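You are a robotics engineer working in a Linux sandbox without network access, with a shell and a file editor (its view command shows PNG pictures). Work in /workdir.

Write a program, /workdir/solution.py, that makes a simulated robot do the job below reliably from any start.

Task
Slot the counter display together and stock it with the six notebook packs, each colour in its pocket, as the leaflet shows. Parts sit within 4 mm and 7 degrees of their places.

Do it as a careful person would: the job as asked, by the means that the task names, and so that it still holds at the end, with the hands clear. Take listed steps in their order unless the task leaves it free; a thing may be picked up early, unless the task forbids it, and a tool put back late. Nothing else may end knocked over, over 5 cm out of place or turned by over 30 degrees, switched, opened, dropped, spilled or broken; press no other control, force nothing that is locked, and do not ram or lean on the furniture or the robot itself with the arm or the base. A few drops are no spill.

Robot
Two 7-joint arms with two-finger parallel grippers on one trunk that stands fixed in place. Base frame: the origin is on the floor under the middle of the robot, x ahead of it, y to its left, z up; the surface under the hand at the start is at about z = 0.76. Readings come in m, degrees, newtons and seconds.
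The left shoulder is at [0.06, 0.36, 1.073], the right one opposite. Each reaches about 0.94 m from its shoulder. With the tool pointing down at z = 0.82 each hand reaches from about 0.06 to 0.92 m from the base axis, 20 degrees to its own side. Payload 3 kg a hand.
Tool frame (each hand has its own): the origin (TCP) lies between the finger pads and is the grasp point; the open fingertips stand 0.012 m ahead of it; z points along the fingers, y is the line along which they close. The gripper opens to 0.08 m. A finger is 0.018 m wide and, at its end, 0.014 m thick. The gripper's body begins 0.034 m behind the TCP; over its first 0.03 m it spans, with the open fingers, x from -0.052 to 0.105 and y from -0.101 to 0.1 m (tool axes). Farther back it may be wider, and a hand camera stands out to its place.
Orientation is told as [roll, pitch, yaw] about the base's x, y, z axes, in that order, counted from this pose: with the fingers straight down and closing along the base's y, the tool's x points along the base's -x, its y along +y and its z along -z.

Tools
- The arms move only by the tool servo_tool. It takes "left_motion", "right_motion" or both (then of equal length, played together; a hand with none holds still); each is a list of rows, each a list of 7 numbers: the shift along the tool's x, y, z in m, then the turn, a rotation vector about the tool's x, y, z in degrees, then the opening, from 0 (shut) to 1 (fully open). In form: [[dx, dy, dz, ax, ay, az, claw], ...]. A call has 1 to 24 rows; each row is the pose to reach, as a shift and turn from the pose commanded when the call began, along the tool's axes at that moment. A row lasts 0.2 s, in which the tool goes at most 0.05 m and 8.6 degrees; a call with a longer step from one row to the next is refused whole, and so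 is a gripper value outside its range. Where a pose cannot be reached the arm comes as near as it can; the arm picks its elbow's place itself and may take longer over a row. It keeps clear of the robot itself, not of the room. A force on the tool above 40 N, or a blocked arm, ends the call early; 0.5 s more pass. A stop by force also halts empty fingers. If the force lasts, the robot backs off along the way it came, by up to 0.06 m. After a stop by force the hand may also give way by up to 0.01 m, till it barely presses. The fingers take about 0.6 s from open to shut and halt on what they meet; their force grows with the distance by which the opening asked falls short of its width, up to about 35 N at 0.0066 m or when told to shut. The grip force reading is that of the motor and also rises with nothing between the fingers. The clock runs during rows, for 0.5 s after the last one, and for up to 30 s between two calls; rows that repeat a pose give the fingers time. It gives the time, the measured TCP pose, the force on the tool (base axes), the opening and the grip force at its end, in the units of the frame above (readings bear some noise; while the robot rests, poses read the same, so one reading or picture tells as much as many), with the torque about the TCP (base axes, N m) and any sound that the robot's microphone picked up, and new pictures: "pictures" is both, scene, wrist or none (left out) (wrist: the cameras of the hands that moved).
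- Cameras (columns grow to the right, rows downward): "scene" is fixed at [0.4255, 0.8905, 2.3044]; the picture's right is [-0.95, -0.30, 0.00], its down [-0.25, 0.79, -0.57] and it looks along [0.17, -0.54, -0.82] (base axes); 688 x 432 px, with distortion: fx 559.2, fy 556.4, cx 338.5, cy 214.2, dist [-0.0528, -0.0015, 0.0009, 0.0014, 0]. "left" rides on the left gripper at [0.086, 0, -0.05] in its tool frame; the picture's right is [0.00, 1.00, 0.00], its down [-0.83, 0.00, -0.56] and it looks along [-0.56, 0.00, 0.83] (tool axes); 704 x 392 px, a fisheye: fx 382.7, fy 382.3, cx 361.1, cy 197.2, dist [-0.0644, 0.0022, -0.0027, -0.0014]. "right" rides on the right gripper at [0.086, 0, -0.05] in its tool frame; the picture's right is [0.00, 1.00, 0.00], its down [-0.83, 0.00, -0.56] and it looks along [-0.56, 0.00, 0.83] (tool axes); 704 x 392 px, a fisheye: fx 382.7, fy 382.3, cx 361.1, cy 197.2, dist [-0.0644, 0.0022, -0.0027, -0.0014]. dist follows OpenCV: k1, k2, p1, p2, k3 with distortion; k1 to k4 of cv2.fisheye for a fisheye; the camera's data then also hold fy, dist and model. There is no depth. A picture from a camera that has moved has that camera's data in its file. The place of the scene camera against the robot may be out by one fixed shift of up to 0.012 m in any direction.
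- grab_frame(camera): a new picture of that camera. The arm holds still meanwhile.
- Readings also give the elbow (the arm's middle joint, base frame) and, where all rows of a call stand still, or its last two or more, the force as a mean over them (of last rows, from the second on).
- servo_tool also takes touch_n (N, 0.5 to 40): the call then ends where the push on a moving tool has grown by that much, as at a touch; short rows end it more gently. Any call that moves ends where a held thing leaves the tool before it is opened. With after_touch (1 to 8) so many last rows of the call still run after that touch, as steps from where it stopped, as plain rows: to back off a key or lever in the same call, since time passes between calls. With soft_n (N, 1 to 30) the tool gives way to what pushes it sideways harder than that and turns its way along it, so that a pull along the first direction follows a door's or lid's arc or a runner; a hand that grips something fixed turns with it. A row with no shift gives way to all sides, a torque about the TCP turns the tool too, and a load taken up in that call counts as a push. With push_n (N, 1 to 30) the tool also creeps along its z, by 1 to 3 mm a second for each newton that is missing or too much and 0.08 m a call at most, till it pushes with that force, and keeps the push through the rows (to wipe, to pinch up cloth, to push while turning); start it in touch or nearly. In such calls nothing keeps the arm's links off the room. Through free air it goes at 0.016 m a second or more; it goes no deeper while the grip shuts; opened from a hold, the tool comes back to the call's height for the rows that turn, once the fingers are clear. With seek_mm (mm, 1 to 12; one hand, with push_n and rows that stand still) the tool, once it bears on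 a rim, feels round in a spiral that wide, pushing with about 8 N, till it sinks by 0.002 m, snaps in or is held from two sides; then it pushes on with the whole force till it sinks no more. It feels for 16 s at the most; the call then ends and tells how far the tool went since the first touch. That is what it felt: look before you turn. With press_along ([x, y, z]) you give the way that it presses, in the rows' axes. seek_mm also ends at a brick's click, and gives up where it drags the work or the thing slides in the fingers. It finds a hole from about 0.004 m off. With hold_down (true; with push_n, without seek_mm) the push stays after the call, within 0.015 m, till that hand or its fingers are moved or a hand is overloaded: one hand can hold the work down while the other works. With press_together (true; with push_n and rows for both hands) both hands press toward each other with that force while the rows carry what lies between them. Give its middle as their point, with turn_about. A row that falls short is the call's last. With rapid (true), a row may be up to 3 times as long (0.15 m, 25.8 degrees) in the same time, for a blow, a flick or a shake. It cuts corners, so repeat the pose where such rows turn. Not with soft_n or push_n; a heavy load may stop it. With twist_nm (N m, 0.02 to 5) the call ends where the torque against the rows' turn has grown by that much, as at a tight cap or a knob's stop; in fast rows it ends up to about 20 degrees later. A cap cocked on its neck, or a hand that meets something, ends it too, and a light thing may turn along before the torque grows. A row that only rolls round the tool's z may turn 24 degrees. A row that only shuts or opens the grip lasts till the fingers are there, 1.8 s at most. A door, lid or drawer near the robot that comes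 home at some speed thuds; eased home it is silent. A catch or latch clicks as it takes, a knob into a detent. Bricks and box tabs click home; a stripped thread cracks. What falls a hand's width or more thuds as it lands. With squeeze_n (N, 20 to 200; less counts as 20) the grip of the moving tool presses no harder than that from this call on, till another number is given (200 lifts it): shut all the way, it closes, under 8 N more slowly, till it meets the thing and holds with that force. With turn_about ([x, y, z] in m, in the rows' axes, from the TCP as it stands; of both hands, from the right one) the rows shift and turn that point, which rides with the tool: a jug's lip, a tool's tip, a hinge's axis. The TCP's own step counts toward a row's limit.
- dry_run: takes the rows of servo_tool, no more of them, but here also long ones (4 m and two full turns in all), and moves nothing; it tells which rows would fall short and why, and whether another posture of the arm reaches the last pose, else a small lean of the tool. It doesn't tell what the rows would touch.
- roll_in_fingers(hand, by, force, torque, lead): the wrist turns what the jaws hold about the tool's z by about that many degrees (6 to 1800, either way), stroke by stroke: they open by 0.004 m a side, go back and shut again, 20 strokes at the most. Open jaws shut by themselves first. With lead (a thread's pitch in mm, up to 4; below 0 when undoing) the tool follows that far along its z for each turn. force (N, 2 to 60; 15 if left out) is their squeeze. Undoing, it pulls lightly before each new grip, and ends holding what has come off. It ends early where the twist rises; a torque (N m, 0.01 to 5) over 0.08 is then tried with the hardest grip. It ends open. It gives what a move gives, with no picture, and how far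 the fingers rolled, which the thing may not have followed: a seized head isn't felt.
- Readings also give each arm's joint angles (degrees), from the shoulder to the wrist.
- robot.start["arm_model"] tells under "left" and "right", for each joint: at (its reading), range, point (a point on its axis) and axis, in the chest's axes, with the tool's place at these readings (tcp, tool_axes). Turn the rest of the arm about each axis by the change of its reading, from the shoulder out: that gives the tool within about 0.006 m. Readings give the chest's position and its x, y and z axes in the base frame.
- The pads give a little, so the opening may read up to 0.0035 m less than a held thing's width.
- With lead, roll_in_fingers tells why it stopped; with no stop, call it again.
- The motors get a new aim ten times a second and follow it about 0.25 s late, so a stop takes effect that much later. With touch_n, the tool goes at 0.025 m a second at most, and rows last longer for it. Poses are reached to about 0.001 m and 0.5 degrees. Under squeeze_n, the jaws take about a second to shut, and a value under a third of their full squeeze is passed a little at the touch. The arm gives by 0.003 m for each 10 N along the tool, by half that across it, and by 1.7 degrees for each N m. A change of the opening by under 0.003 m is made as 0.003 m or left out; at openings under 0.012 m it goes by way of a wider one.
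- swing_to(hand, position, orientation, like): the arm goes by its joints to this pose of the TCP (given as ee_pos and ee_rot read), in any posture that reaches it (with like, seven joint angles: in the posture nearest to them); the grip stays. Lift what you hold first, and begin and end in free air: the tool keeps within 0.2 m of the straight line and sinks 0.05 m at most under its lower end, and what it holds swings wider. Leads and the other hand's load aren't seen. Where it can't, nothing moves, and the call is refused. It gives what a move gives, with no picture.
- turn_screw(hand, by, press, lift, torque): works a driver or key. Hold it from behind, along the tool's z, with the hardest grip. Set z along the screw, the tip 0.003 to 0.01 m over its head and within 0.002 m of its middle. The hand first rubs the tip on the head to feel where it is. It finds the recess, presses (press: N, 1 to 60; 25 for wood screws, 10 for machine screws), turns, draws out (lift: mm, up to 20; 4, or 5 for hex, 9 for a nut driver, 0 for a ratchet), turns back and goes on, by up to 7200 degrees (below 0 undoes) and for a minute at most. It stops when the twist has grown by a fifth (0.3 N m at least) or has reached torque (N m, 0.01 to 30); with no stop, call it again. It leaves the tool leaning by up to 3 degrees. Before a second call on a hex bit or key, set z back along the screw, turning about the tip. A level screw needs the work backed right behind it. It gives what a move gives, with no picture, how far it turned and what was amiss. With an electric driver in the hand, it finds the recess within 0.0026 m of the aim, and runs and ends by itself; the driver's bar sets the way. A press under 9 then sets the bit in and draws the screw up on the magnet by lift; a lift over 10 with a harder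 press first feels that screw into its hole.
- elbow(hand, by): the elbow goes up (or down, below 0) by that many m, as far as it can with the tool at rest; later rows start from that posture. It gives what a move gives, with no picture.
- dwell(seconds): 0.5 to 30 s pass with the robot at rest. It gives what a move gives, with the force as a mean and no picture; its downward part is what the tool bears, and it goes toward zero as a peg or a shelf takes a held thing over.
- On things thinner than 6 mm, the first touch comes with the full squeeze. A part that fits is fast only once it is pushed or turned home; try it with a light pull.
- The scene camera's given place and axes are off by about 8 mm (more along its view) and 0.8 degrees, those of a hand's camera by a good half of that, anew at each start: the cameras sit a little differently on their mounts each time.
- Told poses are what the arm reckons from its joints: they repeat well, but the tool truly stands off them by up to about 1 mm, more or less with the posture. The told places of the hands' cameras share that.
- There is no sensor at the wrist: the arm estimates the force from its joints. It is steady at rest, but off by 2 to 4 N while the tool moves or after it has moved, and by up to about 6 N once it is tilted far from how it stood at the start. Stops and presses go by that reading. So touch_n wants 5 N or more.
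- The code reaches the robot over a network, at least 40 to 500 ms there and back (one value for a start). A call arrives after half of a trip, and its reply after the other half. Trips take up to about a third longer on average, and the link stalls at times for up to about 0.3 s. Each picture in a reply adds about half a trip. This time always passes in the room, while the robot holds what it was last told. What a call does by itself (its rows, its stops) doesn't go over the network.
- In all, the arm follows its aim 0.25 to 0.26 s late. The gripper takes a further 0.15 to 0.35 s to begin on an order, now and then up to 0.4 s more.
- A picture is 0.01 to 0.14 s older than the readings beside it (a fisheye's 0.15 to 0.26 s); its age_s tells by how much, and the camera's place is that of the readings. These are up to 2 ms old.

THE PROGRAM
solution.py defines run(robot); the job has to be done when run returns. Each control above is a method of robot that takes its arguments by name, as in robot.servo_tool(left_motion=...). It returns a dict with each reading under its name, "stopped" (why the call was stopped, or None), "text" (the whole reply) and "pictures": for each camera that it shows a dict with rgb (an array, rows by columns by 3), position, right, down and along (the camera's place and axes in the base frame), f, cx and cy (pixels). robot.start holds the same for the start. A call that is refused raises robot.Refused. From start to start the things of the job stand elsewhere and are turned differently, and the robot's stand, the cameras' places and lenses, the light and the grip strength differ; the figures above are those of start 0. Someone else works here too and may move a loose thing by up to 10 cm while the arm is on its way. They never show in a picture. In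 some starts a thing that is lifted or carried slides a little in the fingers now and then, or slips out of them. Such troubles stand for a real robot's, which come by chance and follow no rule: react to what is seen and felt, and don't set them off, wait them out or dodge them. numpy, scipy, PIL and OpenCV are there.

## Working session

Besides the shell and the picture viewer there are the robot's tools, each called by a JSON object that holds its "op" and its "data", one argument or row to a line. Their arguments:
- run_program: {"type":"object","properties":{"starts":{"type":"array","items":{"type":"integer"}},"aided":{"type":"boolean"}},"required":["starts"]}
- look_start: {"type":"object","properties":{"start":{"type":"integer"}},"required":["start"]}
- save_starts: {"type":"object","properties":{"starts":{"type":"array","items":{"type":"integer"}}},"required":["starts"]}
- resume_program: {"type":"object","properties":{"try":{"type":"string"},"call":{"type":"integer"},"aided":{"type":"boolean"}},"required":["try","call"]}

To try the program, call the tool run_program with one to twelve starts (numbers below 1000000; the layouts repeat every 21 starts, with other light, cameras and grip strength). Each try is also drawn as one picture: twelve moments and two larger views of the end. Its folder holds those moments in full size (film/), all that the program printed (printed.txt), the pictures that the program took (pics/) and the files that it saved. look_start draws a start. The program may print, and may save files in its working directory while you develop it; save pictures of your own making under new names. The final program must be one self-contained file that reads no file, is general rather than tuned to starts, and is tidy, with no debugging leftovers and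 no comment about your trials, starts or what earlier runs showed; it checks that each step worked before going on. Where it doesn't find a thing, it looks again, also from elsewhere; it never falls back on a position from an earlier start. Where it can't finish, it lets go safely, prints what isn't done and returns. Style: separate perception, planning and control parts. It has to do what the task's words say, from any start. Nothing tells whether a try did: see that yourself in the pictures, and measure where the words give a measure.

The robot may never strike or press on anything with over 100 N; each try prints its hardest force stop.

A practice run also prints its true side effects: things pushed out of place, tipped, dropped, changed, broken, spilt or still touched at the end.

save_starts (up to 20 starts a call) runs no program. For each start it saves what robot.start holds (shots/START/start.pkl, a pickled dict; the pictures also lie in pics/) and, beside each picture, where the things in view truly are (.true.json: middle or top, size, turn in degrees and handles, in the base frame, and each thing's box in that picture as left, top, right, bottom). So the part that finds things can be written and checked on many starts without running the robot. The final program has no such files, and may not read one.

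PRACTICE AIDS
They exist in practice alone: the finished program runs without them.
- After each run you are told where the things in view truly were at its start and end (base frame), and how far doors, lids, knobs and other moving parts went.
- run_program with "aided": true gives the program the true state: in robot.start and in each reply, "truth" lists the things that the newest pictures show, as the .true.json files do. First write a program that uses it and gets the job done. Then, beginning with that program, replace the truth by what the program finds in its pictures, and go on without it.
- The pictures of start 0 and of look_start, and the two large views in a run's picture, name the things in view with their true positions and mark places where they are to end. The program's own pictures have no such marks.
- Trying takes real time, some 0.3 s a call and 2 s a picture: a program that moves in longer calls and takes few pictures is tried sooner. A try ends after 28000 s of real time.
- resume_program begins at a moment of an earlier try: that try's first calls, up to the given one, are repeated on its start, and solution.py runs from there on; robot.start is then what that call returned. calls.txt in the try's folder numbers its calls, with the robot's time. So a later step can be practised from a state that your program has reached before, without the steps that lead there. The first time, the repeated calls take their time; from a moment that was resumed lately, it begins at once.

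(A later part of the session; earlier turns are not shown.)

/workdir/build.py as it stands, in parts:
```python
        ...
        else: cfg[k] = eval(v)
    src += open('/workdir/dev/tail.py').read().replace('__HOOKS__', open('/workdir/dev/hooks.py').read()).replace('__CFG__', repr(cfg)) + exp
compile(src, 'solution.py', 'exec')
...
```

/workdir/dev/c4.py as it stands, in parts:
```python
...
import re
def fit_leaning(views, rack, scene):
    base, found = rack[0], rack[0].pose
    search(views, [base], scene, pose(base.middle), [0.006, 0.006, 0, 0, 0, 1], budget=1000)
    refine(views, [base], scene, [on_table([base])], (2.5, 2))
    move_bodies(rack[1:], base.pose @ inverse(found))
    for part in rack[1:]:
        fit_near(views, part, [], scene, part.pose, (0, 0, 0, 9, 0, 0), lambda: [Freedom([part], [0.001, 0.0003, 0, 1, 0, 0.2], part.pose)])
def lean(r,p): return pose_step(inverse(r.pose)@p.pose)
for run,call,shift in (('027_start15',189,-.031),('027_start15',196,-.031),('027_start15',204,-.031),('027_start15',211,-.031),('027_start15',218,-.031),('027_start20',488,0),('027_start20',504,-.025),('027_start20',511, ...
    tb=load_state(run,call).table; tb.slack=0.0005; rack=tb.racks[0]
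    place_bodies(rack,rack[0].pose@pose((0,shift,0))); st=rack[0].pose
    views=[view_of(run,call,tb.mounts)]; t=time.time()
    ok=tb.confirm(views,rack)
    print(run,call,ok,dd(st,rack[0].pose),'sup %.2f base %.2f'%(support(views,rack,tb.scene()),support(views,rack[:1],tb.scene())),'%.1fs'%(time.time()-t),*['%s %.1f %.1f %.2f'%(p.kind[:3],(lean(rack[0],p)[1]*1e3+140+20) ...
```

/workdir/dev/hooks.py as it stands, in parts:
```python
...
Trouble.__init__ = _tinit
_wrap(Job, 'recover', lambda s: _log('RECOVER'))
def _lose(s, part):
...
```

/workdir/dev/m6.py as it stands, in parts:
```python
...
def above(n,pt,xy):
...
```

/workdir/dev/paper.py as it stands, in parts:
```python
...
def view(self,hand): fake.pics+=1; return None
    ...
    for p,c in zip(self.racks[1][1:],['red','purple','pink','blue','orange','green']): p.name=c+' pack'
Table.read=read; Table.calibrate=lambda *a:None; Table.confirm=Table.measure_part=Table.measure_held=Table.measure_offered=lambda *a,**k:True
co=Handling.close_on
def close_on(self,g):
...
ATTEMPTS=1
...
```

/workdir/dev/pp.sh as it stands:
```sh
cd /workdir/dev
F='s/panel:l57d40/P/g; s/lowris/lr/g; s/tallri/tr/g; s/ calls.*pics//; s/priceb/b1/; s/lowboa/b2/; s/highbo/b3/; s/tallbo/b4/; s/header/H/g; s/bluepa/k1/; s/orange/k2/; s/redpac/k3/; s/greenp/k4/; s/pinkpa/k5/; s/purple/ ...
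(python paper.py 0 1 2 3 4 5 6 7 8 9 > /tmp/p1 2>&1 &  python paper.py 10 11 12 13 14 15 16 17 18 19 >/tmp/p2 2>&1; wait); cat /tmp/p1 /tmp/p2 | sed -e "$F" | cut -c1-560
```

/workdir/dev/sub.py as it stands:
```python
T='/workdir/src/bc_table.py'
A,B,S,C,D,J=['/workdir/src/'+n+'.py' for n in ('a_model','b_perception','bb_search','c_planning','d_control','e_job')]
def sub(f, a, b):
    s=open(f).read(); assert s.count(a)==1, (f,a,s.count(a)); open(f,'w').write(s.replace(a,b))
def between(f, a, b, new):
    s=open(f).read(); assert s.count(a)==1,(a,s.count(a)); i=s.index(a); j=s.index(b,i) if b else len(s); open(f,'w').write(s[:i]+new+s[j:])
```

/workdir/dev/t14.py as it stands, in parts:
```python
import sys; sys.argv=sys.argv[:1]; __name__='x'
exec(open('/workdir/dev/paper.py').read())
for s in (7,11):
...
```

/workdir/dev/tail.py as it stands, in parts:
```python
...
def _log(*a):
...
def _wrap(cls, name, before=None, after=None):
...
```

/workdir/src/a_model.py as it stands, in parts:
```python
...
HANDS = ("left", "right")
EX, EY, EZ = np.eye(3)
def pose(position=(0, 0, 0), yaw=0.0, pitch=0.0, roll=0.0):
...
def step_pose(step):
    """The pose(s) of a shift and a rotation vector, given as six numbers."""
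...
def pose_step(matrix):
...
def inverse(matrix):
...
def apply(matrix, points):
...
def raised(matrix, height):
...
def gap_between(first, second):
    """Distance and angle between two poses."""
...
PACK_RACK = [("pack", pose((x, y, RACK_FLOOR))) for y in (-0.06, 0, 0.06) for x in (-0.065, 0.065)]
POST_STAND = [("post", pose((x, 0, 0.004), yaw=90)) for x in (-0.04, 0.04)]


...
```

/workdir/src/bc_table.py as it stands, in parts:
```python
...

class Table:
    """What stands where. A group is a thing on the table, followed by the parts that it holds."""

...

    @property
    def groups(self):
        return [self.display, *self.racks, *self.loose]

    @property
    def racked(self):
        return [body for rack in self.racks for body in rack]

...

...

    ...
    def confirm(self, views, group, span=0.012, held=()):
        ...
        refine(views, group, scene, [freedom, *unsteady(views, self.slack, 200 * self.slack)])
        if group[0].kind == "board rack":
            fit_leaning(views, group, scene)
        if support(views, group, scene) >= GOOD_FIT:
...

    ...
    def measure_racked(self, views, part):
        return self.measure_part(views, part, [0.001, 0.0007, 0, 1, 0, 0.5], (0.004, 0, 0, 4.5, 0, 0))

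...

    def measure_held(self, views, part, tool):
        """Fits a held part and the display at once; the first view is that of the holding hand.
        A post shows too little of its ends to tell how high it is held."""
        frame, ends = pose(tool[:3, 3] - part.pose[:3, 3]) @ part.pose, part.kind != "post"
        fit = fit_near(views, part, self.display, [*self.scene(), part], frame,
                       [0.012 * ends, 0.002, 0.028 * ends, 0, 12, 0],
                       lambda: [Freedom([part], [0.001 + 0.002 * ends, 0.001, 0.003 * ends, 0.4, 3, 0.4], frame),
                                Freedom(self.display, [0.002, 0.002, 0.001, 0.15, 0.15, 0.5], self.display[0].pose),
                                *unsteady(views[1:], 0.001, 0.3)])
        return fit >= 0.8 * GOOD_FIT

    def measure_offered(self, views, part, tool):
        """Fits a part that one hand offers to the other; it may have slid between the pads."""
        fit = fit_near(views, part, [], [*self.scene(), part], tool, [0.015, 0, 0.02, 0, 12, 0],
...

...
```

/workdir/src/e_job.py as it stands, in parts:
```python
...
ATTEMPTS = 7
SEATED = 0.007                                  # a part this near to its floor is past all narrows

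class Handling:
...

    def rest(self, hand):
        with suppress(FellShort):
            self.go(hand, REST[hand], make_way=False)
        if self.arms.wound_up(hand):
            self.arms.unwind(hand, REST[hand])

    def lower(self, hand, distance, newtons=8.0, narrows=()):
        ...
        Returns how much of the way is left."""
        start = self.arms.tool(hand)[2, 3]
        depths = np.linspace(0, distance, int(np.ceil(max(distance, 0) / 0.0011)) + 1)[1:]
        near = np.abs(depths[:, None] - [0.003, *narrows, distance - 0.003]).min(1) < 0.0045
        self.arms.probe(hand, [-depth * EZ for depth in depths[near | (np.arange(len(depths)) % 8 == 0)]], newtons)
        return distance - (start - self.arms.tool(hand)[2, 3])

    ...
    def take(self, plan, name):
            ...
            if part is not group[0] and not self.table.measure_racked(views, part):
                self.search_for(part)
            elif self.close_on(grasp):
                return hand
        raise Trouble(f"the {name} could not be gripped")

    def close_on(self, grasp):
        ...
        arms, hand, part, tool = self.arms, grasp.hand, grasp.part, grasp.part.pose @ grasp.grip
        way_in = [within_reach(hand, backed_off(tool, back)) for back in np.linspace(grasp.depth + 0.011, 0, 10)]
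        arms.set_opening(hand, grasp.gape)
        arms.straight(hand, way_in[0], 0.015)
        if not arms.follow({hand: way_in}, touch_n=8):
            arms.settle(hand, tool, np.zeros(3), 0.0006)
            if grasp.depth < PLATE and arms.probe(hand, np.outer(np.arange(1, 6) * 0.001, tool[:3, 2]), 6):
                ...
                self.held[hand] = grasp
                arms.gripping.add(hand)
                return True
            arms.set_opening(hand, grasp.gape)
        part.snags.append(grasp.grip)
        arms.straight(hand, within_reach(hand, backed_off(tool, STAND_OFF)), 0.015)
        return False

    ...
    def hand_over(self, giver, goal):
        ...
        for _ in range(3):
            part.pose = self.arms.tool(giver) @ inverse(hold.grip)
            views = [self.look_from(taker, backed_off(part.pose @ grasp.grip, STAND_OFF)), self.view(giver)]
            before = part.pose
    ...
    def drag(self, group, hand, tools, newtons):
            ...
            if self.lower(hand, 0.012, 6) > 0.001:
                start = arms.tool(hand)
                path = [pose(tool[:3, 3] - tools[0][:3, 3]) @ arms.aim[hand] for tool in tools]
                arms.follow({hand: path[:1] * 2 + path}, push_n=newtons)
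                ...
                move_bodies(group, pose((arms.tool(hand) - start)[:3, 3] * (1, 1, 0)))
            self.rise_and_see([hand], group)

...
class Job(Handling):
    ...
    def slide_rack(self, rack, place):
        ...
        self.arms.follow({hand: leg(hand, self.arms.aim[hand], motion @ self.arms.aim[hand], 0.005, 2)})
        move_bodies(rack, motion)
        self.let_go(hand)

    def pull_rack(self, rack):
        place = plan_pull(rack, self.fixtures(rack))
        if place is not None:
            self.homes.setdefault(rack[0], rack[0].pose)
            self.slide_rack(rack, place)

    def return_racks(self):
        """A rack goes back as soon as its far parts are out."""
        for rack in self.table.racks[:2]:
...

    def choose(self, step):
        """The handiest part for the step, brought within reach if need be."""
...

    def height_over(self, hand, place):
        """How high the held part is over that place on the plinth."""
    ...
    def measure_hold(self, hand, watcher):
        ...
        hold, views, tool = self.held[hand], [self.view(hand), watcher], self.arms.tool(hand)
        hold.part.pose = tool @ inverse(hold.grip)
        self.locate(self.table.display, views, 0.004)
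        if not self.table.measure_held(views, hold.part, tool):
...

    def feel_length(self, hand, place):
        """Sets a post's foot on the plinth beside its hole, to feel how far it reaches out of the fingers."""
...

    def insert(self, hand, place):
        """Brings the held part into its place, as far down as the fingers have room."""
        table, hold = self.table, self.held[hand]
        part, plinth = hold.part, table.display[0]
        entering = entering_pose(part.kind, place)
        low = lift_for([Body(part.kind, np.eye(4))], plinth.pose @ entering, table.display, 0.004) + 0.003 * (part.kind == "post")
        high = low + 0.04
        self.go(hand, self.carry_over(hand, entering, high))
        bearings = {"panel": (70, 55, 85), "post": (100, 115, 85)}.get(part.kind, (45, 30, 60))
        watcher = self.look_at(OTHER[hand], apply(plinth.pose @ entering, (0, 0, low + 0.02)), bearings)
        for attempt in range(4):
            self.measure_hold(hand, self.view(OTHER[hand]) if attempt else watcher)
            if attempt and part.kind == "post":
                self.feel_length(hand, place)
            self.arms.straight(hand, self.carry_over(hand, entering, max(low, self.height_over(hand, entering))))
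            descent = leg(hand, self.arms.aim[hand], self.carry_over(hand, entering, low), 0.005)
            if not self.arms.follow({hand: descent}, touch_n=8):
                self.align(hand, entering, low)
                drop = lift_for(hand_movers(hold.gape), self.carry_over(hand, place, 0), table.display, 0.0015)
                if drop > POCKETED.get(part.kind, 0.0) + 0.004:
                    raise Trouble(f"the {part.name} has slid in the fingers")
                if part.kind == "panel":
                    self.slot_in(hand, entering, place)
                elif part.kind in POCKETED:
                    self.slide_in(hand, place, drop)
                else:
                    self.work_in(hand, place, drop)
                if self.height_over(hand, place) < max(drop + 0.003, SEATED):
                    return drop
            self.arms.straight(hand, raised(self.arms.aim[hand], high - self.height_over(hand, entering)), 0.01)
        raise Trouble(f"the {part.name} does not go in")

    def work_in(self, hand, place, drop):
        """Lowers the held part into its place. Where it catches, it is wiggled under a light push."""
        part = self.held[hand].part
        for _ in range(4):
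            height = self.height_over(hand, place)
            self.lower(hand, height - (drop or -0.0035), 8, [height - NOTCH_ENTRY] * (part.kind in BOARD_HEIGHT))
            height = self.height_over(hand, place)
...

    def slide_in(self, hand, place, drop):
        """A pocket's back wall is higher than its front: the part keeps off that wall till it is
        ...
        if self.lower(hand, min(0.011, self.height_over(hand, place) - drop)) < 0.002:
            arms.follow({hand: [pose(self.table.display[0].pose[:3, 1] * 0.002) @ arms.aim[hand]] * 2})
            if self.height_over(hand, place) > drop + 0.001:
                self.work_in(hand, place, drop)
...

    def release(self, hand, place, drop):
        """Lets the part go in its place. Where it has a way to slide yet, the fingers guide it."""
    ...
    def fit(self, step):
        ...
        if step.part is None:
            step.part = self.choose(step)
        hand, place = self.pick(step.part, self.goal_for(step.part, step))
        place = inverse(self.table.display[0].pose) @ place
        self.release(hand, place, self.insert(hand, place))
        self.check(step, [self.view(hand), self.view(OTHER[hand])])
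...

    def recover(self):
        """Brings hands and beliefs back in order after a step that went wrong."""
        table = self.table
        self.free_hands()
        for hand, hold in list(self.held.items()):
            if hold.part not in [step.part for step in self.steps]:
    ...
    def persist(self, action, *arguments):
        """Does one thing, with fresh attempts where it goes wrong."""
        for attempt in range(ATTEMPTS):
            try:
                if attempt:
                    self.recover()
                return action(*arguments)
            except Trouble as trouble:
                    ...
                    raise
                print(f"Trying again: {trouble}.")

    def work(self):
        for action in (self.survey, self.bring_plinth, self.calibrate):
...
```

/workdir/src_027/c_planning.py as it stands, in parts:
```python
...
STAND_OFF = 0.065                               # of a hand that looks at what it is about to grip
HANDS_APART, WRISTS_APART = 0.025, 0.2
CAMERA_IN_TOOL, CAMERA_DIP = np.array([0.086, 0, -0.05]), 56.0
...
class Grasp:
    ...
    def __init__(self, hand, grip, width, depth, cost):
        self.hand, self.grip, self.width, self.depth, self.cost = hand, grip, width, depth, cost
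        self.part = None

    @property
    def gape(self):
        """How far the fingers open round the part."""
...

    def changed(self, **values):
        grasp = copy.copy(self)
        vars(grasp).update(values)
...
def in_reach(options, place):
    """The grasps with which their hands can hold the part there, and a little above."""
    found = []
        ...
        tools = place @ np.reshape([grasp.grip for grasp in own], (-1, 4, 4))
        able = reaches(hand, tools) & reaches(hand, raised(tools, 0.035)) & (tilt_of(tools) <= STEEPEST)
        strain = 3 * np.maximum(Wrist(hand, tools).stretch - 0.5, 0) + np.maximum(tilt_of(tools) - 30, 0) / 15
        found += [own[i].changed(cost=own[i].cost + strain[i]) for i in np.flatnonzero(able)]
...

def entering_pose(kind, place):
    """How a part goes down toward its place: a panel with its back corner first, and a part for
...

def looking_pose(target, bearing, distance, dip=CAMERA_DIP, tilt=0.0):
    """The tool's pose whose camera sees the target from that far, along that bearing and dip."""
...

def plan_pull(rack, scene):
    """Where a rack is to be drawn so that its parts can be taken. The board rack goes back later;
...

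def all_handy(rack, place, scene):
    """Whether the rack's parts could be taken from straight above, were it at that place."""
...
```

View /workdir/v/a.png

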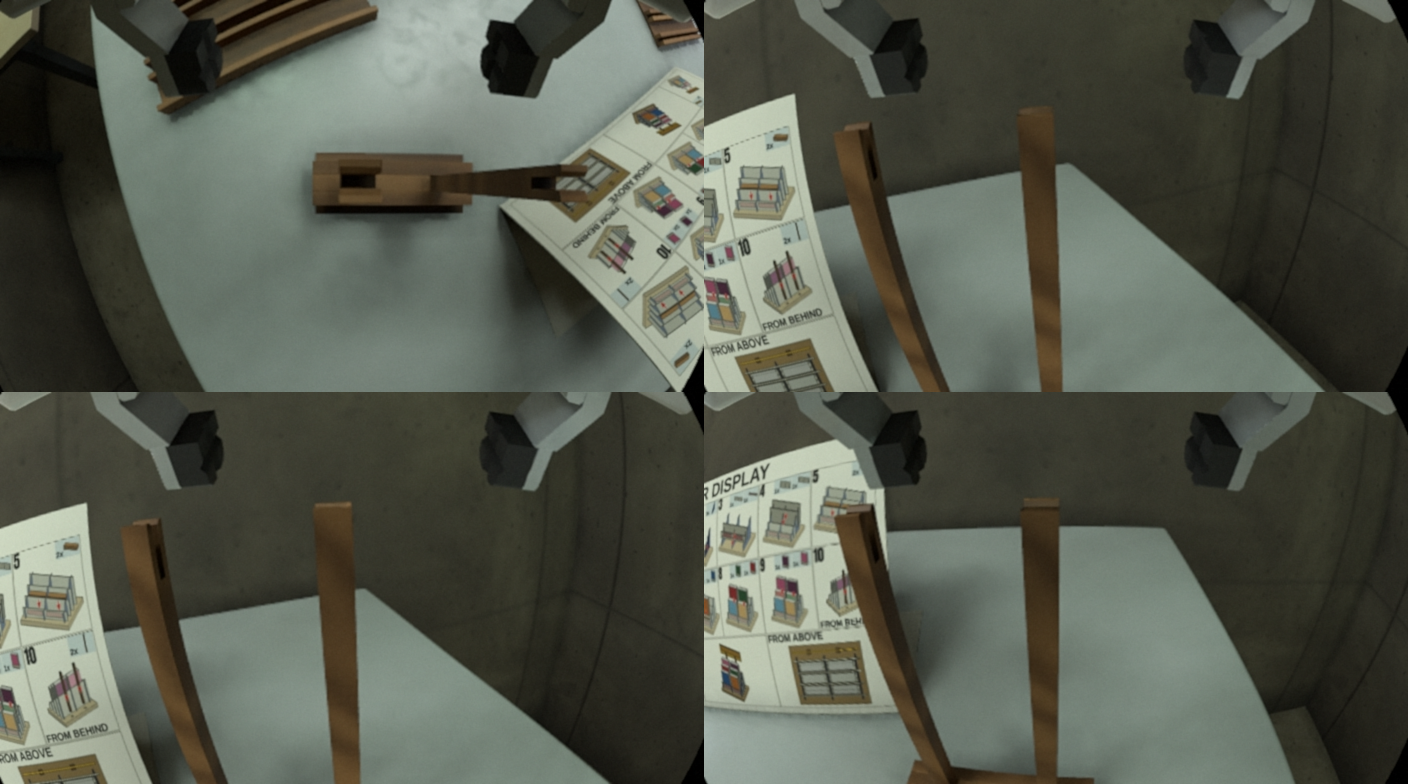

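```bash
cd /workdir && cat > /tmp/e3.py <<'EOF'
exec(open('/workdir/dev/sub.py').read())
sub(A,'''POST_STAND = [(''','''MOST_LEAN = {"board rack": 4.2, "post stand": 1.4}      # of the parts that stand loosely in them
POST_STAND = [(''')
s=open(A).read()
l1='MOST_LEAN = {"board rack": 4.2, "post stand": 1.4}      # of the parts that stand loosely in them\n'
s=s.replace(l1,''); k='for x in (-0.04, 0.04)]\n'; s=s.replace(k,k+l1); open(A,'w').write(s)
sub(T,'''        if group[0].kind == "board rack":
''','''        if group[0].kind in MOST_LEAN:
''')
sub(T,'''class Table:
''','''def fit_leaning(views, rack, scene):
    """Fits a rack by its own edges, and then how each of its parts leans in it."""
    base, found = rack[0], rack[0].pose
    search(views, [base], scene, pose(base.middle), [0.006, 0.006, 0, 0, 0, 1], budget=1000)
    refine(views, [base], scene, [on_table([base])], (2.5, 2))
    move_bodies(rack[1:], base.pose @ inverse(found))
    for part in rack[1:]:
        upright, fits = pose(part.pose[:3, 3], yaw_of(part.pose)), []
        leaning = [upright @ pose(roll=share * MOST_LEAN[base.kind]) for share in (0, -0.5, 0.5, -1, 1)]
        for part.pose in (part.pose, *leaning):
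            refine(views, [part], scene, [Freedom([part], [0.0005, 0.0002, 0, 0.5, 0, 0.2], part.pose)], (4, 2))
            fits.append((support(views, [part], scene) + 0.04 * (not fits), part.pose))
        part.pose = max(fits, key=lambda fit: fit[0])[1]


class Table:
''')
sub(T,'[0.001, 0.0007, 0, 1, 0, 0.5], (0.004, 0, 0, 4.5, 0, 0))','[0.001, 0.0007, 0, 0.5, 0, 0.5], (0.004, 0, 0, 0, 0, 0))')
EOF
python /tmp/e3.py; cd dev; sed -i '/^def fit_leaning/,/^def lean/{/^def lean/!d}' c4.py; python c4.py
```

```text
027_start15 | 189 | True | (1.37 -1.20 -0.00 | -0.00 -0.00 0.17) | sup 0.82 base 0.69 | 0.8s | pri -0.0 0.2 0.90 | hea -0.0 -4.0 0.86 | low -0.0 0.2 0.96 | hig -0.1 -3.0 0.85 | pan 0.2 -2.3 0.72 | tal -0.0 -2.9 0.83
027_start15 | 196 | True | (-0.15 -0.83 -0.00 | -0.00 -0.00 0.25) | sup 0.85 base 0.80 | 0.7s | pri -0.1 0.3 0.90 | hea -0.1 -3.8 0.93 | low -0.1 0.2 0.92 | hig -0.1 -2.9 0.85 | pan -0.1 -3.8 0.75 | tal 0.1 -2.8 0.82
027_start15 | 204 | True | (0.64 -0.68 -0.00 | -0.00 -0.00 0.15) | sup 0.84 base 0.76 | 0.6s | pri 0.1 -0.7 0.90 | hea 0.0 -4.5 0.92 | low 0.0 -0.4 0.93 | hig -0.3 -3.5 0.81 | pan -0.1 -3.8 0.84 | tal 0.2 -2.5 0.81
027_start15 | 211 | True | (0.22 -1.29 -0.00 | -0.00 -0.00 0.19) | sup 0.84 base 0.74 | 0.6s | pri 0.1 -0.4 0.91 | hea -0.2 1.9 0.86 | low 0.0 -0.5 0.93 | hig -0.2 -3.6 0.79 | pan -0.2 -3.9 0.90 | tal 0.1 -2.6 0.87
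027_start15 | 218 | True | (0.41 -1.02 -0.00 | -0.00 -0.00 0.14) | sup 0.84 base 0.75 | 0.6s | pri 0.1 -0.7 0.91 | hea -0.2 1.9 0.87 | low 0.0 -0.4 0.94 | hig -0.2 -3.4 0.83 | pan -0.2 -3.8 0.89 | tal 0.1 -2.6 0.81
027_start20 | 488 | True | (0.26 -0.13 0.00 | 0.00 -0.00 -0.13) | sup 0.69 base 0.62 | 0.3s | hea -0.1 -3.4 0.92 | tal -0.0 -1.4 0.66
027_start20 | 504 | True | (-2.08 2.04 -0.00 | 0.00 -0.00 -0.61) | sup 0.77 base 0.76 | 0.3s | hea -0.2 -3.6 0.82 | tal 0.3 4.4 0.73
027_start20 | 511 | True | (-1.39 1.78 -0.00 | 0.00 -0.00 -0.06) | sup 0.79 base 0.83 | 0.4s | hea 0.1 -1.9 0.86 | tal 0.5 4.2 0.69
027_start20 | 516 | True | (-1.73 2.17 -0.00 | 0.00 -0.00 -0.52) | sup 0.78 base 0.80 | 0.4s | hea -0.0 -3.0 0.85 | tal 0.6 4.5 0.69
027_start20 | 523 | True | (-0.91 2.04 -0.00 | 0.00 0.00 -0.68) | sup 0.79 base 0.77 | 0.3s | hea -0.2 -3.4 0.82 | tal 0.3 4.2 0.79
027_start33 | 348 | True | (10.11 -9.10 -0.00 | -0.00 -0.00 0.48) | sup 0.84 base 0.76 | 0.7s | pri -0.0 -0.0 0.76 | hea -0.0 -4.1 0.95 | low -0.0 0.0 0.91 | hig -0.2 -4.1 0.87 | pan -0.0 -3.7 0.68 | tal -0.1 -4.0 0.91
027_start16 | 208 | True | (1.96 -1.05 -0.00 | -0.00 0.00 0.29) | sup 0.84 base 0.73 | 0.7s | pri 0.1 -0.6 0.88 | hea -0.0 -4.3 0.93 | low -0.0 0.0 0.92 | hig -0.3 -3.9 0.86 | pan -0.1 -3.8 0.74 | tal -0.2 -3.8 0.90
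027_start19 | 210 | True | (0.58 -0.49 -0.00 | -0.00 0.00 0.21) | sup 0.86 base 0.73 | 0.7s | pri -0.0 0.0 0.89 | hea -0.0 -4.0 0.94 | low -0.0 0.1 0.92 | hig -0.1 -2.6 0.91 | pan 0.1 -2.2 0.75 | tal -0.1 -3.6 0.92
```

```bash
cd /workdir && cat > /tmp/e4.py <<'EOF'
exec(open('/workdir/dev/sub.py').read())
# ---- planning
sub(C,'''        self.part = None

    @property
    def gape(self):''','''        self.part, self.first_grip = None, grip

    @property
    def gape(self):''')
sub(C,'''    def changed(self, **values):
        grasp = copy.copy(self)''','''    @property
    def flat_grip(self):
        """The grip as the pads allow it: the part lies flat between them, and can only slide and turn there."""
        return self.first_grip @ step_pose(pose_step(inverse(self.first_grip) @ self.grip) * (1, 0, 1, 0, 1, 0))

    def changed(self, **values):
        grasp = copy.copy(self)''')
sub(C,'''    """The grasps with which their hands can hold the part there, and a little above."""''','''    """The grasps with which their hands can come to the part there, hold it and lift it a little."""''')
sub(C,'''        able = reaches(hand, tools) & reaches(hand, raised(tools, 0.035)) & (tilt_of(tools) <= STEEPEST)
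''','''        outside = tools @ step_pose(np.outer([-grasp.depth - WAY_IN for grasp in own], np.eye(6)[2]))
        able = (reaches(hand, tools) & reaches(hand, raised(tools, 0.035)) & reaches(hand, outside)
                & (tilt_of(tools) <= STEEPEST))
''')
sub(C,'''HANDS_APART, WRISTS_APART =''','''WAY_IN = 0.008                                  # from fingertips to a part, when they begin to feel their way
HANDS_APART, WRISTS_APART =''')
between(C,'def entering_pose(','def looking_pose(','''def cautious_steps(distance, narrows):
    """Steps along a way; they are shortest round the depths at which something may be met."""
    depths = np.linspace(0, distance, int(np.ceil(max(distance, 0) / 0.0011)) + 1)[1:]
    near = np.abs(depths[:, None] - narrows).min(1) < 0.0045
    return depths[near | (np.arange(len(depths))[::-1] % 3 == 0)]


def post_corner(hand):
    """Toward which corner of its hole a post is led: the back one on the hand's own side."""
    return np.array([-SIDE[hand], 1.0, 0])


def entering_pose(kind, place, hand):
    """How a part goes down toward its place: a panel with its back corner first, a post leaning
    with one corner well inside the hole, and a part for a pocket a little off the back wall."""
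    if kind == "panel":
        corner = pose((0.07, 0, 0))
        return place @ corner @ pose(pitch=2.5) @ inverse(corner)
    if kind == "post":
        way = post_corner(hand)
        corner = pose(place[:3, 3] + way * POST_SIDE / 2)
        return corner @ step_pose([*-way * POST_INSET, *np.cross(EZ, way) * POST_LEAN]) @ inverse(corner) @ place
    return pose((0, -0.0015 * (kind in POCKETED), 0)) @ place


''')
sub(C,'''def post_corner(hand):''','''POST_LEAN, POST_INSET = 8.0, 0.003


def post_corner(hand):''')
between(C,'def plan_pull(','def all_handy(','''def plan_pull(rack, home, scene):
    """Where a rack is to be drawn so that its parts can be taken. The board rack goes back to its
    home later; the others stay, and are drawn only a little."""
    base, origin, yaw = rack[0], home[:3, 3], yaw_of(home)
    if base.kind == "post stand":
        way = unit((SHOULDER["left" if origin[1] > 0 else "right"] - origin) * (1, 1, 0))
        turn = np.clip(wrap(np.degrees(np.arctan2(way[1], way[0])) + 90 - yaw, 180), -SMALL_TURN, SMALL_TURN)
        places = (pose(origin + way * SMALL_PULL * shift, yaw + turn * share)
                  for shift in (1, 0.75, 0.5) for share in (1, 0.5, 0))
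    else:
        pulls = np.arange(0.025, 0.24, 0.01) if base.kind == "board rack" else (0.03, SMALL_PULL)
        places = (home @ pose((0, -pull, 0)) for spare in (0.03, 0.012, 0.002) for pull in pulls
                  if all_handy(rack, home @ pose((0, spare - pull, 0)), scene))
    place = next((place for place in places if clearance([Body(base.kind, np.eye(4))], place, scene)[0] >= 0.008
                  and plan_handle(rack, place, scene)), base.pose)
    distance, angle = gap_between(base.pose, place)
    return place if distance > 0.005 or angle > 4 else None


''')
# ---- table
between(T,'    def measure_held(','    def measure_offered(','''    def measure_held(self, views, part, tool):
        """Fits a held part and the display at once; the first view is that of the holding hand.
        A post shows too little of its ends to tell how high it is held."""
        frame, ends = pose(tool[:3, 3]), part.kind != "post"
        frame[:3, :3] = Rotation.align_vectors([tool[:3, 1], EZ], [EY, EZ], [100, 1])[0].as_matrix()
        fit = fit_near(views, part, self.display, [*self.scene(), part], frame,
                       [0.012 * ends, 0, 0.028 * ends, 0, 12, 0],
                       lambda: [Freedom([part], [0.001 + 0.002 * ends, 0.0004, 0.003 * ends, 0.1, 3, 0.1], frame),
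                                Freedom(self.display, [0.002, 0.002, 0.001, 0.15, 0.15, 0.5], self.display[0].pose),
                                *unsteady(views[1:], 0.001, 0.3)])
        return fit >= 0.8 * GOOD_FIT

''')
# ---- job
between(J,'        start = self.arms.tool(hand)[2, 3]\n        depths','        return distance - (start','''        start = self.arms.tool(hand)[2, 3]
        self.arms.probe(hand, np.outer(cautious_steps(distance, [0.003, *narrows, distance - 0.003]), -EZ), newtons)
''')
sub(J,'''                self.search_for(part)
            elif self.close_on(grasp):
                return hand
''','''                self.search_for(part)
            elif ways_to_take(part, [grasp], self.table.scene(), least=0.0) and self.close_on(grasp):
                return hand
''')
sub(J,'''        way_in = [within_reach(hand, backed_off(tool, back)) for back in np.linspace(grasp.depth + 0.011, 0, 10)]
        arms.set_opening(hand, grasp.gape)
        arms.straight(hand, way_in[0], 0.015)
        if not arms.follow({hand: way_in}, touch_n=8):
''','''        part.snags.append(grasp.first_grip)
        arms.set_opening(hand, grasp.gape)
        arms.straight(hand, backed_off(tool, grasp.depth + WAY_IN), 0.015)
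        if not arms.probe(hand, np.outer(cautious_steps(grasp.depth + WAY_IN, [WAY_IN]), tool[:3, 2])):
''')
sub(J,'''                arms.gripping.add(hand)
                return True
            arms.set_opening(hand, grasp.gape)
        part.snags.append(grasp.grip)
''','''                arms.gripping.add(hand)
                part.snags.pop()
                return True
            arms.set_opening(hand, grasp.gape)
''')
sub(J,'''            part.pose = self.arms.tool(giver) @ inverse(hold.grip)
''','''            part.pose = self.arms.tool(giver) @ inverse(hold.flat_grip)
''')
between(J,'                start = arms.tool(hand)\n                path','            self.rise_and_see([hand], group)','''                start, pressed = arms.tool(hand), raised(arms.aim[hand], -GIVE * newtons)
                path = leg(hand, arms.aim[hand], pressed, 0.001) + [pressed]
                arms.follow({hand: path + [pose(tool[:3, 3] - tools[0][:3, 3]) @ pressed for tool in tools]})
                arms.aim[hand] = arms.tool(hand)
                move_bodies(group, pose((arms.tool(hand) - start)[:3, 3] * (1, 1, 0)))
''')
between(J,'''        move_bodies(rack, motion)
        self.let_go(hand)
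''','    def return_racks(','''        move_bodies(rack, motion)
        self.let_go(hand)
        self.arms.set_opening(hand, FULL_OPENING)
        self.rise_and_see([hand], rack)

    def pull_rack(self, rack):
        place = plan_pull(rack, self.homes.setdefault(rack[0], rack[0].pose), self.fixtures(rack))
        if place is not None:
            self.slide_rack(rack, place)

''')
between(J,'    def choose(self, step):','    def height_over(','''    def grasp_for(self, part, step, scene=None):
        return plan_grasp(part, scene or self.table.scene(), self.goal_for(part, step))

    def choose(self, step):
        """The handiest part for the step; of the panels, the foremost."""
        parts = [part for part in self.table.scene(without=self.table.display) if part.name == step.name]
        return min(parts, key=lambda part: (part.kind != "panel" and cost_of(self.grasp_for(part, step)), part.middle[0]))

    def make_handy(self, step):
        """Makes room round a part that has no plain grasp, or draws its rack nearer. The near post
        is the handle of the stand, and so it waits till the far one is in reach."""
        table, part = self.table, step.part
        group = table.group_of(part)
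        for wanted in group[1:] if part.kind == "post" else [part]:
            if self.grasp_for(wanted, step) is None:
                grasp = self.grasp_for(wanted, step, [*table.display, *table.racked])
                if grasp is None and group in table.racks:
                    self.pull_rack(group)
                else:
                    self.clear_away(hand_bodies(wanted.pose @ grasp.grip, FULL_OPENING) if group in table.racks else [])

''')
sub(J,'hold.part.pose = tool @ inverse(hold.grip)\n        self.locate','hold.part.pose = tool @ inverse(hold.flat_grip)\n        self.locate')
between(J,'    def feel_length(','    def work_in(','''    def insert(self, hand, place):
        """Brings the held part into its place, as far down as the fingers have room. Returns how
        far it has yet to slide."""
        table, hold = self.table, self.held[hand]
        part, plinth = hold.part, table.display[0]
        entering = entering_pose(part.kind, place, hand)
        low = lift_for([Body(part.kind, np.eye(4))], plinth.pose @ entering, table.display, 0.004) + 0.003 * (part.kind == "post")
        high = low + 0.04
        self.go(hand, self.carry_over(hand, entering, high))
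        bearings = {"panel": (70, 55, 85), "post": (100, 115, 85)}.get(part.kind, (45, 30, 60))
        watcher = self.look_at(OTHER[hand], apply(plinth.pose @ entering, (0, 0, low + 0.02)), bearings)
        for attempt, offset in enumerate(OFFSETS):
            self.measure_hold(hand, self.view(OTHER[hand]) if attempt else watcher)
            self.arms.straight(hand, self.carry_over(hand, entering, max(low, self.height_over(hand, entering))))
            descent = leg(hand, self.arms.aim[hand], self.carry_over(hand, entering, low), 0.0033)
            if self.arms.follow({hand: descent}, touch_n=8):
                if part.kind == "post":
                    self.note_length(hand, entering)
            else:
                self.align(hand, pose(offset) @ entering, low)
                drop = max(lift_for(hand_movers(opening), self.carry_over(hand, place, 0), table.display, 0.0015)
                           for opening in (hold.width, hold.gape))
                if drop > POCKETED.get(part.kind, 0.0) + 0.004:
                    raise Trouble(f"the {part.name} has slid in the fingers")
                if part.kind == "panel":
                    self.slot_in(hand, entering, place)
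                elif part.kind == "post":
                    self.plug_in(hand, entering, place)
                elif part.kind in POCKETED:
                    self.slide_in(hand, place, drop, offset)
                else:
                    self.work_in(hand, place, drop)
                if self.height_over(hand, place) < max(drop + 0.003, SEATED):
                    return drop
            self.arms.straight(hand, raised(self.arms.aim[hand], high - self.height_over(hand, entering)), 0.01)
        raise Trouble(f"the {part.name} does not go in")

''')
sub(J,'''    def slide_in(self, hand, place, drop):''','''    def slide_in(self, hand, place, drop, offset):''')
sub(J,'''            arms.follow({hand: [pose(self.table.display[0].pose[:3, 1] * 0.002) @ arms.aim[hand]] * 2})
''','''            shift = self.table.display[0].pose[:3, :3] @ (0.002 * EY - offset)
            arms.follow({hand: [pose(shift) @ arms.aim[hand]] * 2})
''')
sub(J,'''    def release(self, hand, place, drop):''','''    def note_length(self, hand, entering):
        """A leaning post that touches the rim of its hole shows how far it reaches out of the
        fingers. Returns by how much that was misjudged."""
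        hold, error = self.held[hand], self.height_over(hand, entering) - (SLOT_DEPTH - 0.0015)
        hold.grip = raised(hold.grip, error)
        return abs(error)

    def plug_in(self, hand, entering, place):
        """A post's lowest corner dips into the hole and is led into that corner of it; then the
        post is set upright and goes down."""
        arms, way = self.arms, self.table.display[0].pose[:3, :3] @ post_corner(hand)
        if self.lower(hand, self.height_over(hand, entering) - 0.012, 6) > 0.001:
            if self.note_length(hand, entering) > 0.006:
                return
            slope = np.tan(np.radians(POST_LEAN))
            shifts = np.outer(np.linspace(0, POST_INSET + 0.0035, 8), way - slope * EZ) + 0.0003 * EZ
            arms.follow({hand: [pose(shift) @ arms.aim[hand] for shift in shifts]})
            if self.lower(hand, self.height_over(hand, entering) - 0.0125, 6) > 0.0015:
                return
        upright = self.carry_over(hand, place, self.height_over(hand, entering))
        arms.follow({hand: leg(hand, arms.aim[hand], upright, 0.005, 1.2)})
        self.lower(hand, self.height_over(hand, place) + 0.0035)

    def release(self, hand, place, drop):''')
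sub(J,'''            step.part = self.choose(step)
''','''            step.part = self.choose(step)
        if not self.held:
            self.make_handy(step)
''')
sub(J,'''SEATED = 0.007 ''','''OFFSETS = np.array([(0, 0, 0), (0, -0.001, 0), (0.001, 0.0005, 0), (-0.001, 0.0005, 0)])     # of the tries at a place
SEATED = 0.007 ''')
sub(J,'''    def rest(self, hand):
        with suppress(FellShort):
            self.go(hand, REST[hand], make_way=False)
        if self.arms.wound_up(hand):
''','''    def rest(self, hand, afresh=False):
        with suppress(FellShort):
            self.go(hand, REST[hand], make_way=False)
        if afresh or self.arms.wound_up(hand):
''')
sub(J,'''                print(f"Trying again: {trouble}.")
''','''                print(f"Trying again: {trouble}.")
                fell_short = isinstance(trouble, FellShort)
''')
sub(J,'''        for attempt in range(ATTEMPTS):
            try:
                if attempt:
                    self.recover()
''','''        fell_short = False
        for attempt in range(ATTEMPTS):
            try:
                if attempt:
                    self.recover(fell_short)
''')
sub(J,'''    def recover(self):
        """Brings hands and beliefs back in order after a step that went wrong."""
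        table = self.table
        self.free_hands()
''','''    def recover(self, afresh):
        """Brings hands and beliefs back in order after a step that went wrong; afresh, also the postures."""
        table = self.table
        self.free_hands()
        for hand in HANDS:
            if afresh and hand not in self.held:
                self.rest(hand, afresh)
''')
s=open('/workdir/dev/hooks.py').read().replace("_wrap(Job, 'recover', lambda s: _log('RECOVER'))","_wrap(Job, 'recover', lambda s, *a: _log('RECOVER'))"); open('/workdir/dev/hooks.py','w').write(s)
s=open('/workdir/dev/paper.py').read().replace("Table.calibrate=lambda *a:None","Table.calibrate=lambda *a:1"); open('/workdir/dev/paper.py','w').write(s)
EOF
python /tmp/e4.py && time bash dev/pp.sh
```

```text
0 [ 0.53 -0.05] tr:r0d40 lr:l0d24 dr20 turn77 turn36 turn21 P P S75/0[ lr:l0d13 b1:l0d13 ] P priceb:l-68d13 b2:l-68d13 b3:l-68d40 b4:l-35d40 S75/0[ H:l0d40 ] lr:l0d24 v101 lr:l0d24 v101 tr:r0d40 v117 tr:r0d40 v117 k1:r12d36 k2:r-12d36p15u v7 k3:r0d18 k4:r24d36 v8 k5:r0d36 v8 k6:r0d36 v8 post:r-7d40p18uc-2.3 post:r-7d40p18uc-2.4 H:l0d40 | 509 13s
1 [ 0.53 -0.06] lr:r0d13 lr:l0d13 dr20 P P S95/0[ lr:l0d13 b1:l0d13 ] P priceb:l-68d13 b2:l-68d13 b3:l-68d40 b4:l-35d40 S95/0[ H:l0d40 ] lr:l0d24 v101 lr:r0d13 v90 tr:r0d40 v117 tr:r0d40 v117 k1:r34d36 k2:r0d36 k3:r0d18 k4:r0d36 v8 k5:r0d36 v8 k6:r0d36 v8 post:r-7d40p36uc0.1 S40/9[ post:r-7d40p42uc0.9 ] post:r-7d40p24uc-2.1 H:l0d40 | 490 11s
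2 [ 0.53 -0.06] tr:r0d40 tr:r0d40 lr:l0d13 dr20 NOTURN turn-33 tr:r0d40 tr:r0d40 turn-68 turn-65 turn-9 P P S65/0[ lr:l0d13 b1:l0d13 ] P priceb:l-68d13 b2:l-68d13 b3:l-68d40 b4:l-35d40 S65/0[ H:l0d40 ] lr:l0d24 v101 lr:l0d24 v101 tr:r0d40 v117 tr:r0d40 v117 k1:r0d36 k2:r-34d36 k3:r0d36 v8 k4:r0d36 v8 k5:r0d36 v8 k6:r0d36 v8 post:r-7d40p12uc-2.4 post:r-7d40p18uc-2.4 H:l0d40 | 561 16s
3 [ 0.53 -0.07] tr:r0d40 lr:r0d24 dr20 P P S75/0[ b1:l0d13 ] P priceb:l-68d13 b2:l-68d13 b3:l-68d40 b4:l-35d40 S75/0[ H:l0d40 ] lr:r0d24 v101 lr:l0d24 v101 tr:r0d40 v117 tr:r0d40 v117 k1:r0d18 k2:r34d36 k3:r12d36 v8 k4:r0d36 v8 k5:r0d36 v8 k6:r0d36 v8 post:r-7d40p24dc-0.0 S40/20[ post:r-7d40p42dc2.9 ] post:r-7d40p18uc-2.3 H:l0d40 | 481 10s
4 [0.53 0.03] tr:r0d40 lr:l0d13 dl20 P P S85/0[ lr:l0d13 b1:l0d13 ] P priceb:l-68d13 b2:l-68d13 b3:l-68d40 b4:l-35d40 S85/0[ H:l0d40 ] lr:l0d24 v101 lr:l0d24 v101 tr:l15d40 v117 tr:r0d40 v117 k1:r24d36 k2:r12d36 k3:r0d36 v8 k4:r34d36p30d v11 k5:r0d36 v8 k6:r0d36 v8 post:r-7d40p12uc-2.3 post:r-7d40p12uc-2.4 H:l0d40 | 482 11s
5 [ 0.53 -0.  ] tr:l0d40 lr:l-30d24 dr11 NUDGE60 dr20 turn-56 turn-32 P P S75/0[ tr:l0d40 b1:l0d13 ] P priceb:l-68d13 b2:l-68d13 b3:l-68d40 b4:l-35d40 S75/0[ H:l0d40 ] lr:l0d24 v101 lr:r0d13p20u v92 tr:l0d40 v117 tr:r0d40 v117 k1:r12d36 k2:r-12d36p15u v7 k3:r0d18 k4:r34d36 v8 k5:r0d36 v8 k6:r0d36 v8 post:r-7d40p18uc-2.2 post:r-7d40p18uc-2.3 H:l0d40 | 512 12s
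6 [ 0.53 -0.1 ] tr:r0d40 lr:l0d24 lr:l0d24 dr20 turn19 turn8 P P S75/0[ lr:l0d24 b1:l0d13 ] P priceb:l-68d13 b2:l-68d13 b3:l-68d40 b4:l-35d40 S75/0[ H:l0d40 ] lr:l0d24 v101 lr:l0d24 v101 tr:r0d40 v117 tr:r0d40 v117 k1:r0d18 k2:r-12d18p15u k3:r0d36 v8 k4:r12d36 v8 k5:r0d36 v8 k6:r0d36 v8 post:r-7d40p12uc-2.4 post:r-7d40p24uc-2.1 H:l0d40 | 510 11s
7 [ 0.53 -0.06] tr:r0d40 lr:r0d24 lr:r0d24p20u dr20 NOTURN turn-12 tr:l0d40 P P P b1:l-68d13 b2:l-68d13 b3:l-68d40 S55/0[ H:l0d40 ] b4:l-35d40 S55/0[ H:l0d40 ] lr:r0d24 v101 lr:r0d24 v101 tr:r0d40 v117 tr:l0d40 v117 k1:r0d18 k2:r0d36 k3:r12d36 v8 S40/0[ k6:r0d36 ] k4:r0d36 v8 S40/0[ purple:r0d36 ] k5:r0d36 v8 purple:r0d36 v8 post:r-7d40p24uc-2.1 post:r-7d40p30uc-1.8 H:l0d40 | 525 12s
8 [ 0.53 -0.02] lr:l0d24 lr:r0d24 dr20 P P S85/0[ dl11 NUDGE20 b1:l0d13 ] P priceb:l-68d13 b2:l-68d13 b3:l-68d40 b4:l-35d40 S85/0[ H:l0d40 ] lr:l-30d13 v90 lr:r-30d13 v90 tr:r0d40 v117 tr:r0d40 v117 k1:r0d36 k2:r0d36 k3:r0d18 k4:r0d36 v8 k5:r0d36 v8 k6:r0d36 v8 post:r-7d40p30uc-1.7 post:r-7d40p30uc-1.8 H:l0d40 | 475 10s
9 [ 0.53 -0.06] tr:r0d40 lr:r0d24 dr20 turn-12 P P S85/0[ lr:l0d24 b1:l0d13 ] P priceb:l-68d13 b2:l-68d13 b3:l-68d40 b4:l-35d40 S85/0[ H:l0d40 ] lr:r0d24 v101 lr:l0d24 v101 tr:r0d40 v117 tr:r0d40 v117 k1:r0d18 k2:r0d18 k3:r24d36 v8 k4:r0d36 v8 k5:r0d36 v8 k6:r0d36 v8 post:r-7d40p24uc-2.0 post:r-7d40p36uc-0.2 H:l0d40 | 494 11s
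10 [0.53 0.07] tr:r0d40 lr:l0d24 dl20 turn-14 P P S85/0[ lr:l15d13 b1:l0d13 ] P priceb:l-68d13 b2:l-68d13 b3:l-68d40 b4:l-35d40 S85/0[ H:l0d40 ] lr:l0d24 v101 lr:l0d24 v101 tr:r0d40 v117 tr:r0d40 v117 k1:r0d18 k2:r12d36 k3:r24d36 v8 k4:r0d36 v8 k5:r0d36 v8 k6:r0d36 v8 post:r-7d40p24uc-1.8 post:r-7d40p24uc-2.0 H:l0d40 | 492 11s
11 [ 0.53 -0.09] tr:r0d40 lr:l0d24 lr:l0d24 dr11 NUDGE60 tr:r30d40 dr20 turn62 turn83 turn27 P P S85/0[ lr:l0d24 lr:l0d24 b1:l0d13 ] P priceb:l-68d13 b2:l-68d13 b3:l-68d40 b4:l-35d40 S85/0[ H:l0d40 ] lr:l0d24 v101 lr:l0d24 v101 tr:r0d40 v117 tr:r0d40 v117 k1:r0d36 k2:r-24d18p30uc1.9 v5 k3:r0d36 v8 k4:r0d36 v8 k5:r0d36 v8 k6:r0d36 v8 post:r-7d40p12dc-0.4 post:r-7d40p24dc-0.0 H:l0d40 | 552 16s
12 [0.53 0.03] tr:r0d40 lr:l0d24 lr:l0d24 dl20 turn10 P P S85/0[ lr:l0d24 b1:l0d13 ] P priceb:l-68d13 b2:l-68d13 b3:l-68d40 b4:l-35d40 S85/0[ H:l0d40 ] lr:l0d24 v101 lr:l0d24 v101 tr:r0d40 v117 tr:r0d40 v117 k1:r12d36 k2:r0d36 k3:r0d36 v8 k4:r0d36 v8 k5:r0d36 v8 k6:r0d36 v8 S40/20[ post:r-7d40p36dc1.9 ] post:r-7d40p24uc-1.9 post:r-7d40p24uc-2.0 H:l0d40 | 515 12s
13 [0.53 0.04] tr:l0d40 lr:r0d24 lr:l0d13 dl20 P P P b1:l-68d13 b2:l-68d13 b3:l-68d40 S55/0[ lr:l0d13 H:l0d40 ] b4:l-35d40 S55/0[ H:l0d40 ] lr:l0d24 v101 lr:r0d24 v101 tr:l-30d40p20d v119 tr:r15d40 v117 k1:r0d18 k2:r0d18 k3:r0d36 v8 k4:r0d36 v8 k5:r0d36 v8 k6:r0d36 v8 S40/20[ post:r-7d40p30uc-1.2 ] post:r-7d40p24uc-1.9 post:r-7d40p24uc-2.1 H:l0d40 | 501 11s
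14 [0.53 0.05] tr:l0d40 lr:r0d24 lr:r0d24 dr11 NUDGE80 dl20 NOTURN turn-13 tr:l0d40 P P S75/0[ tr:l0d40 b1:l0d13 ] P priceb:l-68d13 b2:l-68d13 b3:l-68d40 b4:l-35d40 S75/0[ H:l0d40 ] lr:r0d24 v101 lr:r0d24 v101 tr:l0d40 v117 tr:r-30d40p20d v119 k1:r0d18 k2:r0d27p15u k3:r0d36 v8 k4:r0d36 v8 k5:r0d36 v8 k6:r0d36 v8 post:r-7d40p12uc-2.2 post:r-7d40p18uc-2.3 H:l0d40 | 523 13s
15 [ 0.53 -0.08] tr:r0d40 lr:l0d24 lr:r0d13p20u dr20 P P S75/0[ lr:l0d24 b1:l0d13 ] P priceb:l-68d13 b2:l-68d13 b3:l-68d40 b4:l-35d40 S75/0[ H:l0d40 ] lr:l0d24 v101 lr:r15d24 v101 tr:r15d40 v117 tr:r0d40 v117 k1:r0d18 k2:r0d36 k3:r24d36 v8 k4:r0d36 v8 k5:r0d36 v8 k6:r0d36 v8 post:r-7d40p24uc-2.1 post:r-7d40p30dc0.2 H:l0d40 | 492 11s
16 [ 0.53 -0.07] tr:r0d40 lr:l0d13 lr:r0d24 dr20 turn6 P P S95/0[ lr:l0d13 b1:l0d13 ] P priceb:l-68d13 b2:l-68d13 b3:l-68d40 b4:l-35d40 S95/0[ H:l0d40 ] lr:l0d24 v101 lr:l0d24 v101 tr:r0d40 v117 tr:r0d40 v117 k1:r0d36 k2:r0d36 k3:r0d36 v8 k4:r0d36 v8 k5:r0d36 v8 k6:r0d36 v8 post:r-7d40p18dc-0.3 post:r-7d40p30dc0.2 H:l0d40 | 502 11s
17 [0.53 0.05] lr:r0d24 dl20 turn-50 turn-9 P P S75/0[ lr:l0d24 b1:l0d13 ] P priceb:l-68d13 b2:l-68d13 b3:l-68d40 b4:l-35d40 S75/0[ H:l0d40 ] lr:l0d24 v101 lr:r0d24 v101 tr:r0d40 v117 tr:r0d40 v117 k1:r0d18 k2:r24d36 k3:r0d36 v8 k4:r0d36 v8 k5:r0d36 v8 k6:r0d36 v8 post:r-7d40p30uc-1.6 post:r-7d40p36uc0.1 H:l0d40 | 486 11s
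18 [0.53 0.03] lr:l0d24 lr:r0d24 dr11 NUDGE120 dl20 P P P b1:l-68d13 b2:l-68d13 b3:l-68d40 S35/0[ H:l0d40 ] b4:l-35d40 S35/0[ H:l0d40 ] lr:l-30d24 v101 lr:r-30d13p20d TWIST v92 tr:r0d40 v117 tr:r-30d40 v117 k1:r0d18 k2:r0d36 k3:r0d18 k4:r0d36 v8 k5:r0d36 v8 k6:r0d36 v8 S40/20[ post:r-7d40p54dc5.3 ] post:r-7d40p30uc-1.6 post:r-7d40p36dc1.7 H:l0d40 | 480 10s
19 [ 0.53 -0.1 ] tr:r0d40 lr:l0d24 lr:l0d24 dr20 P P S95/0[ lr:l0d24 b1:l0d13 ] P priceb:l-68d13 b2:l-68d13 b3:l-68d40 b4:l-35d40 S95/0[ H:l0d40 ] lr:l0d24 v101 lr:r-30d13p20d v92 tr:r0d40 v117 tr:r30d40 v117 k1:r0d18 k2:r0d36 k3:r34d36 v8 k4:r24d36 v8 k5:r0d36 v8 k6:r0d36 v8 post:r-7d40p18uc-2.3 post:r-7d40p24uc-2.1 H:l0d40 | 499 11s
real	1m58.146s
user	3m54.177s
sys	0m0.279s
```

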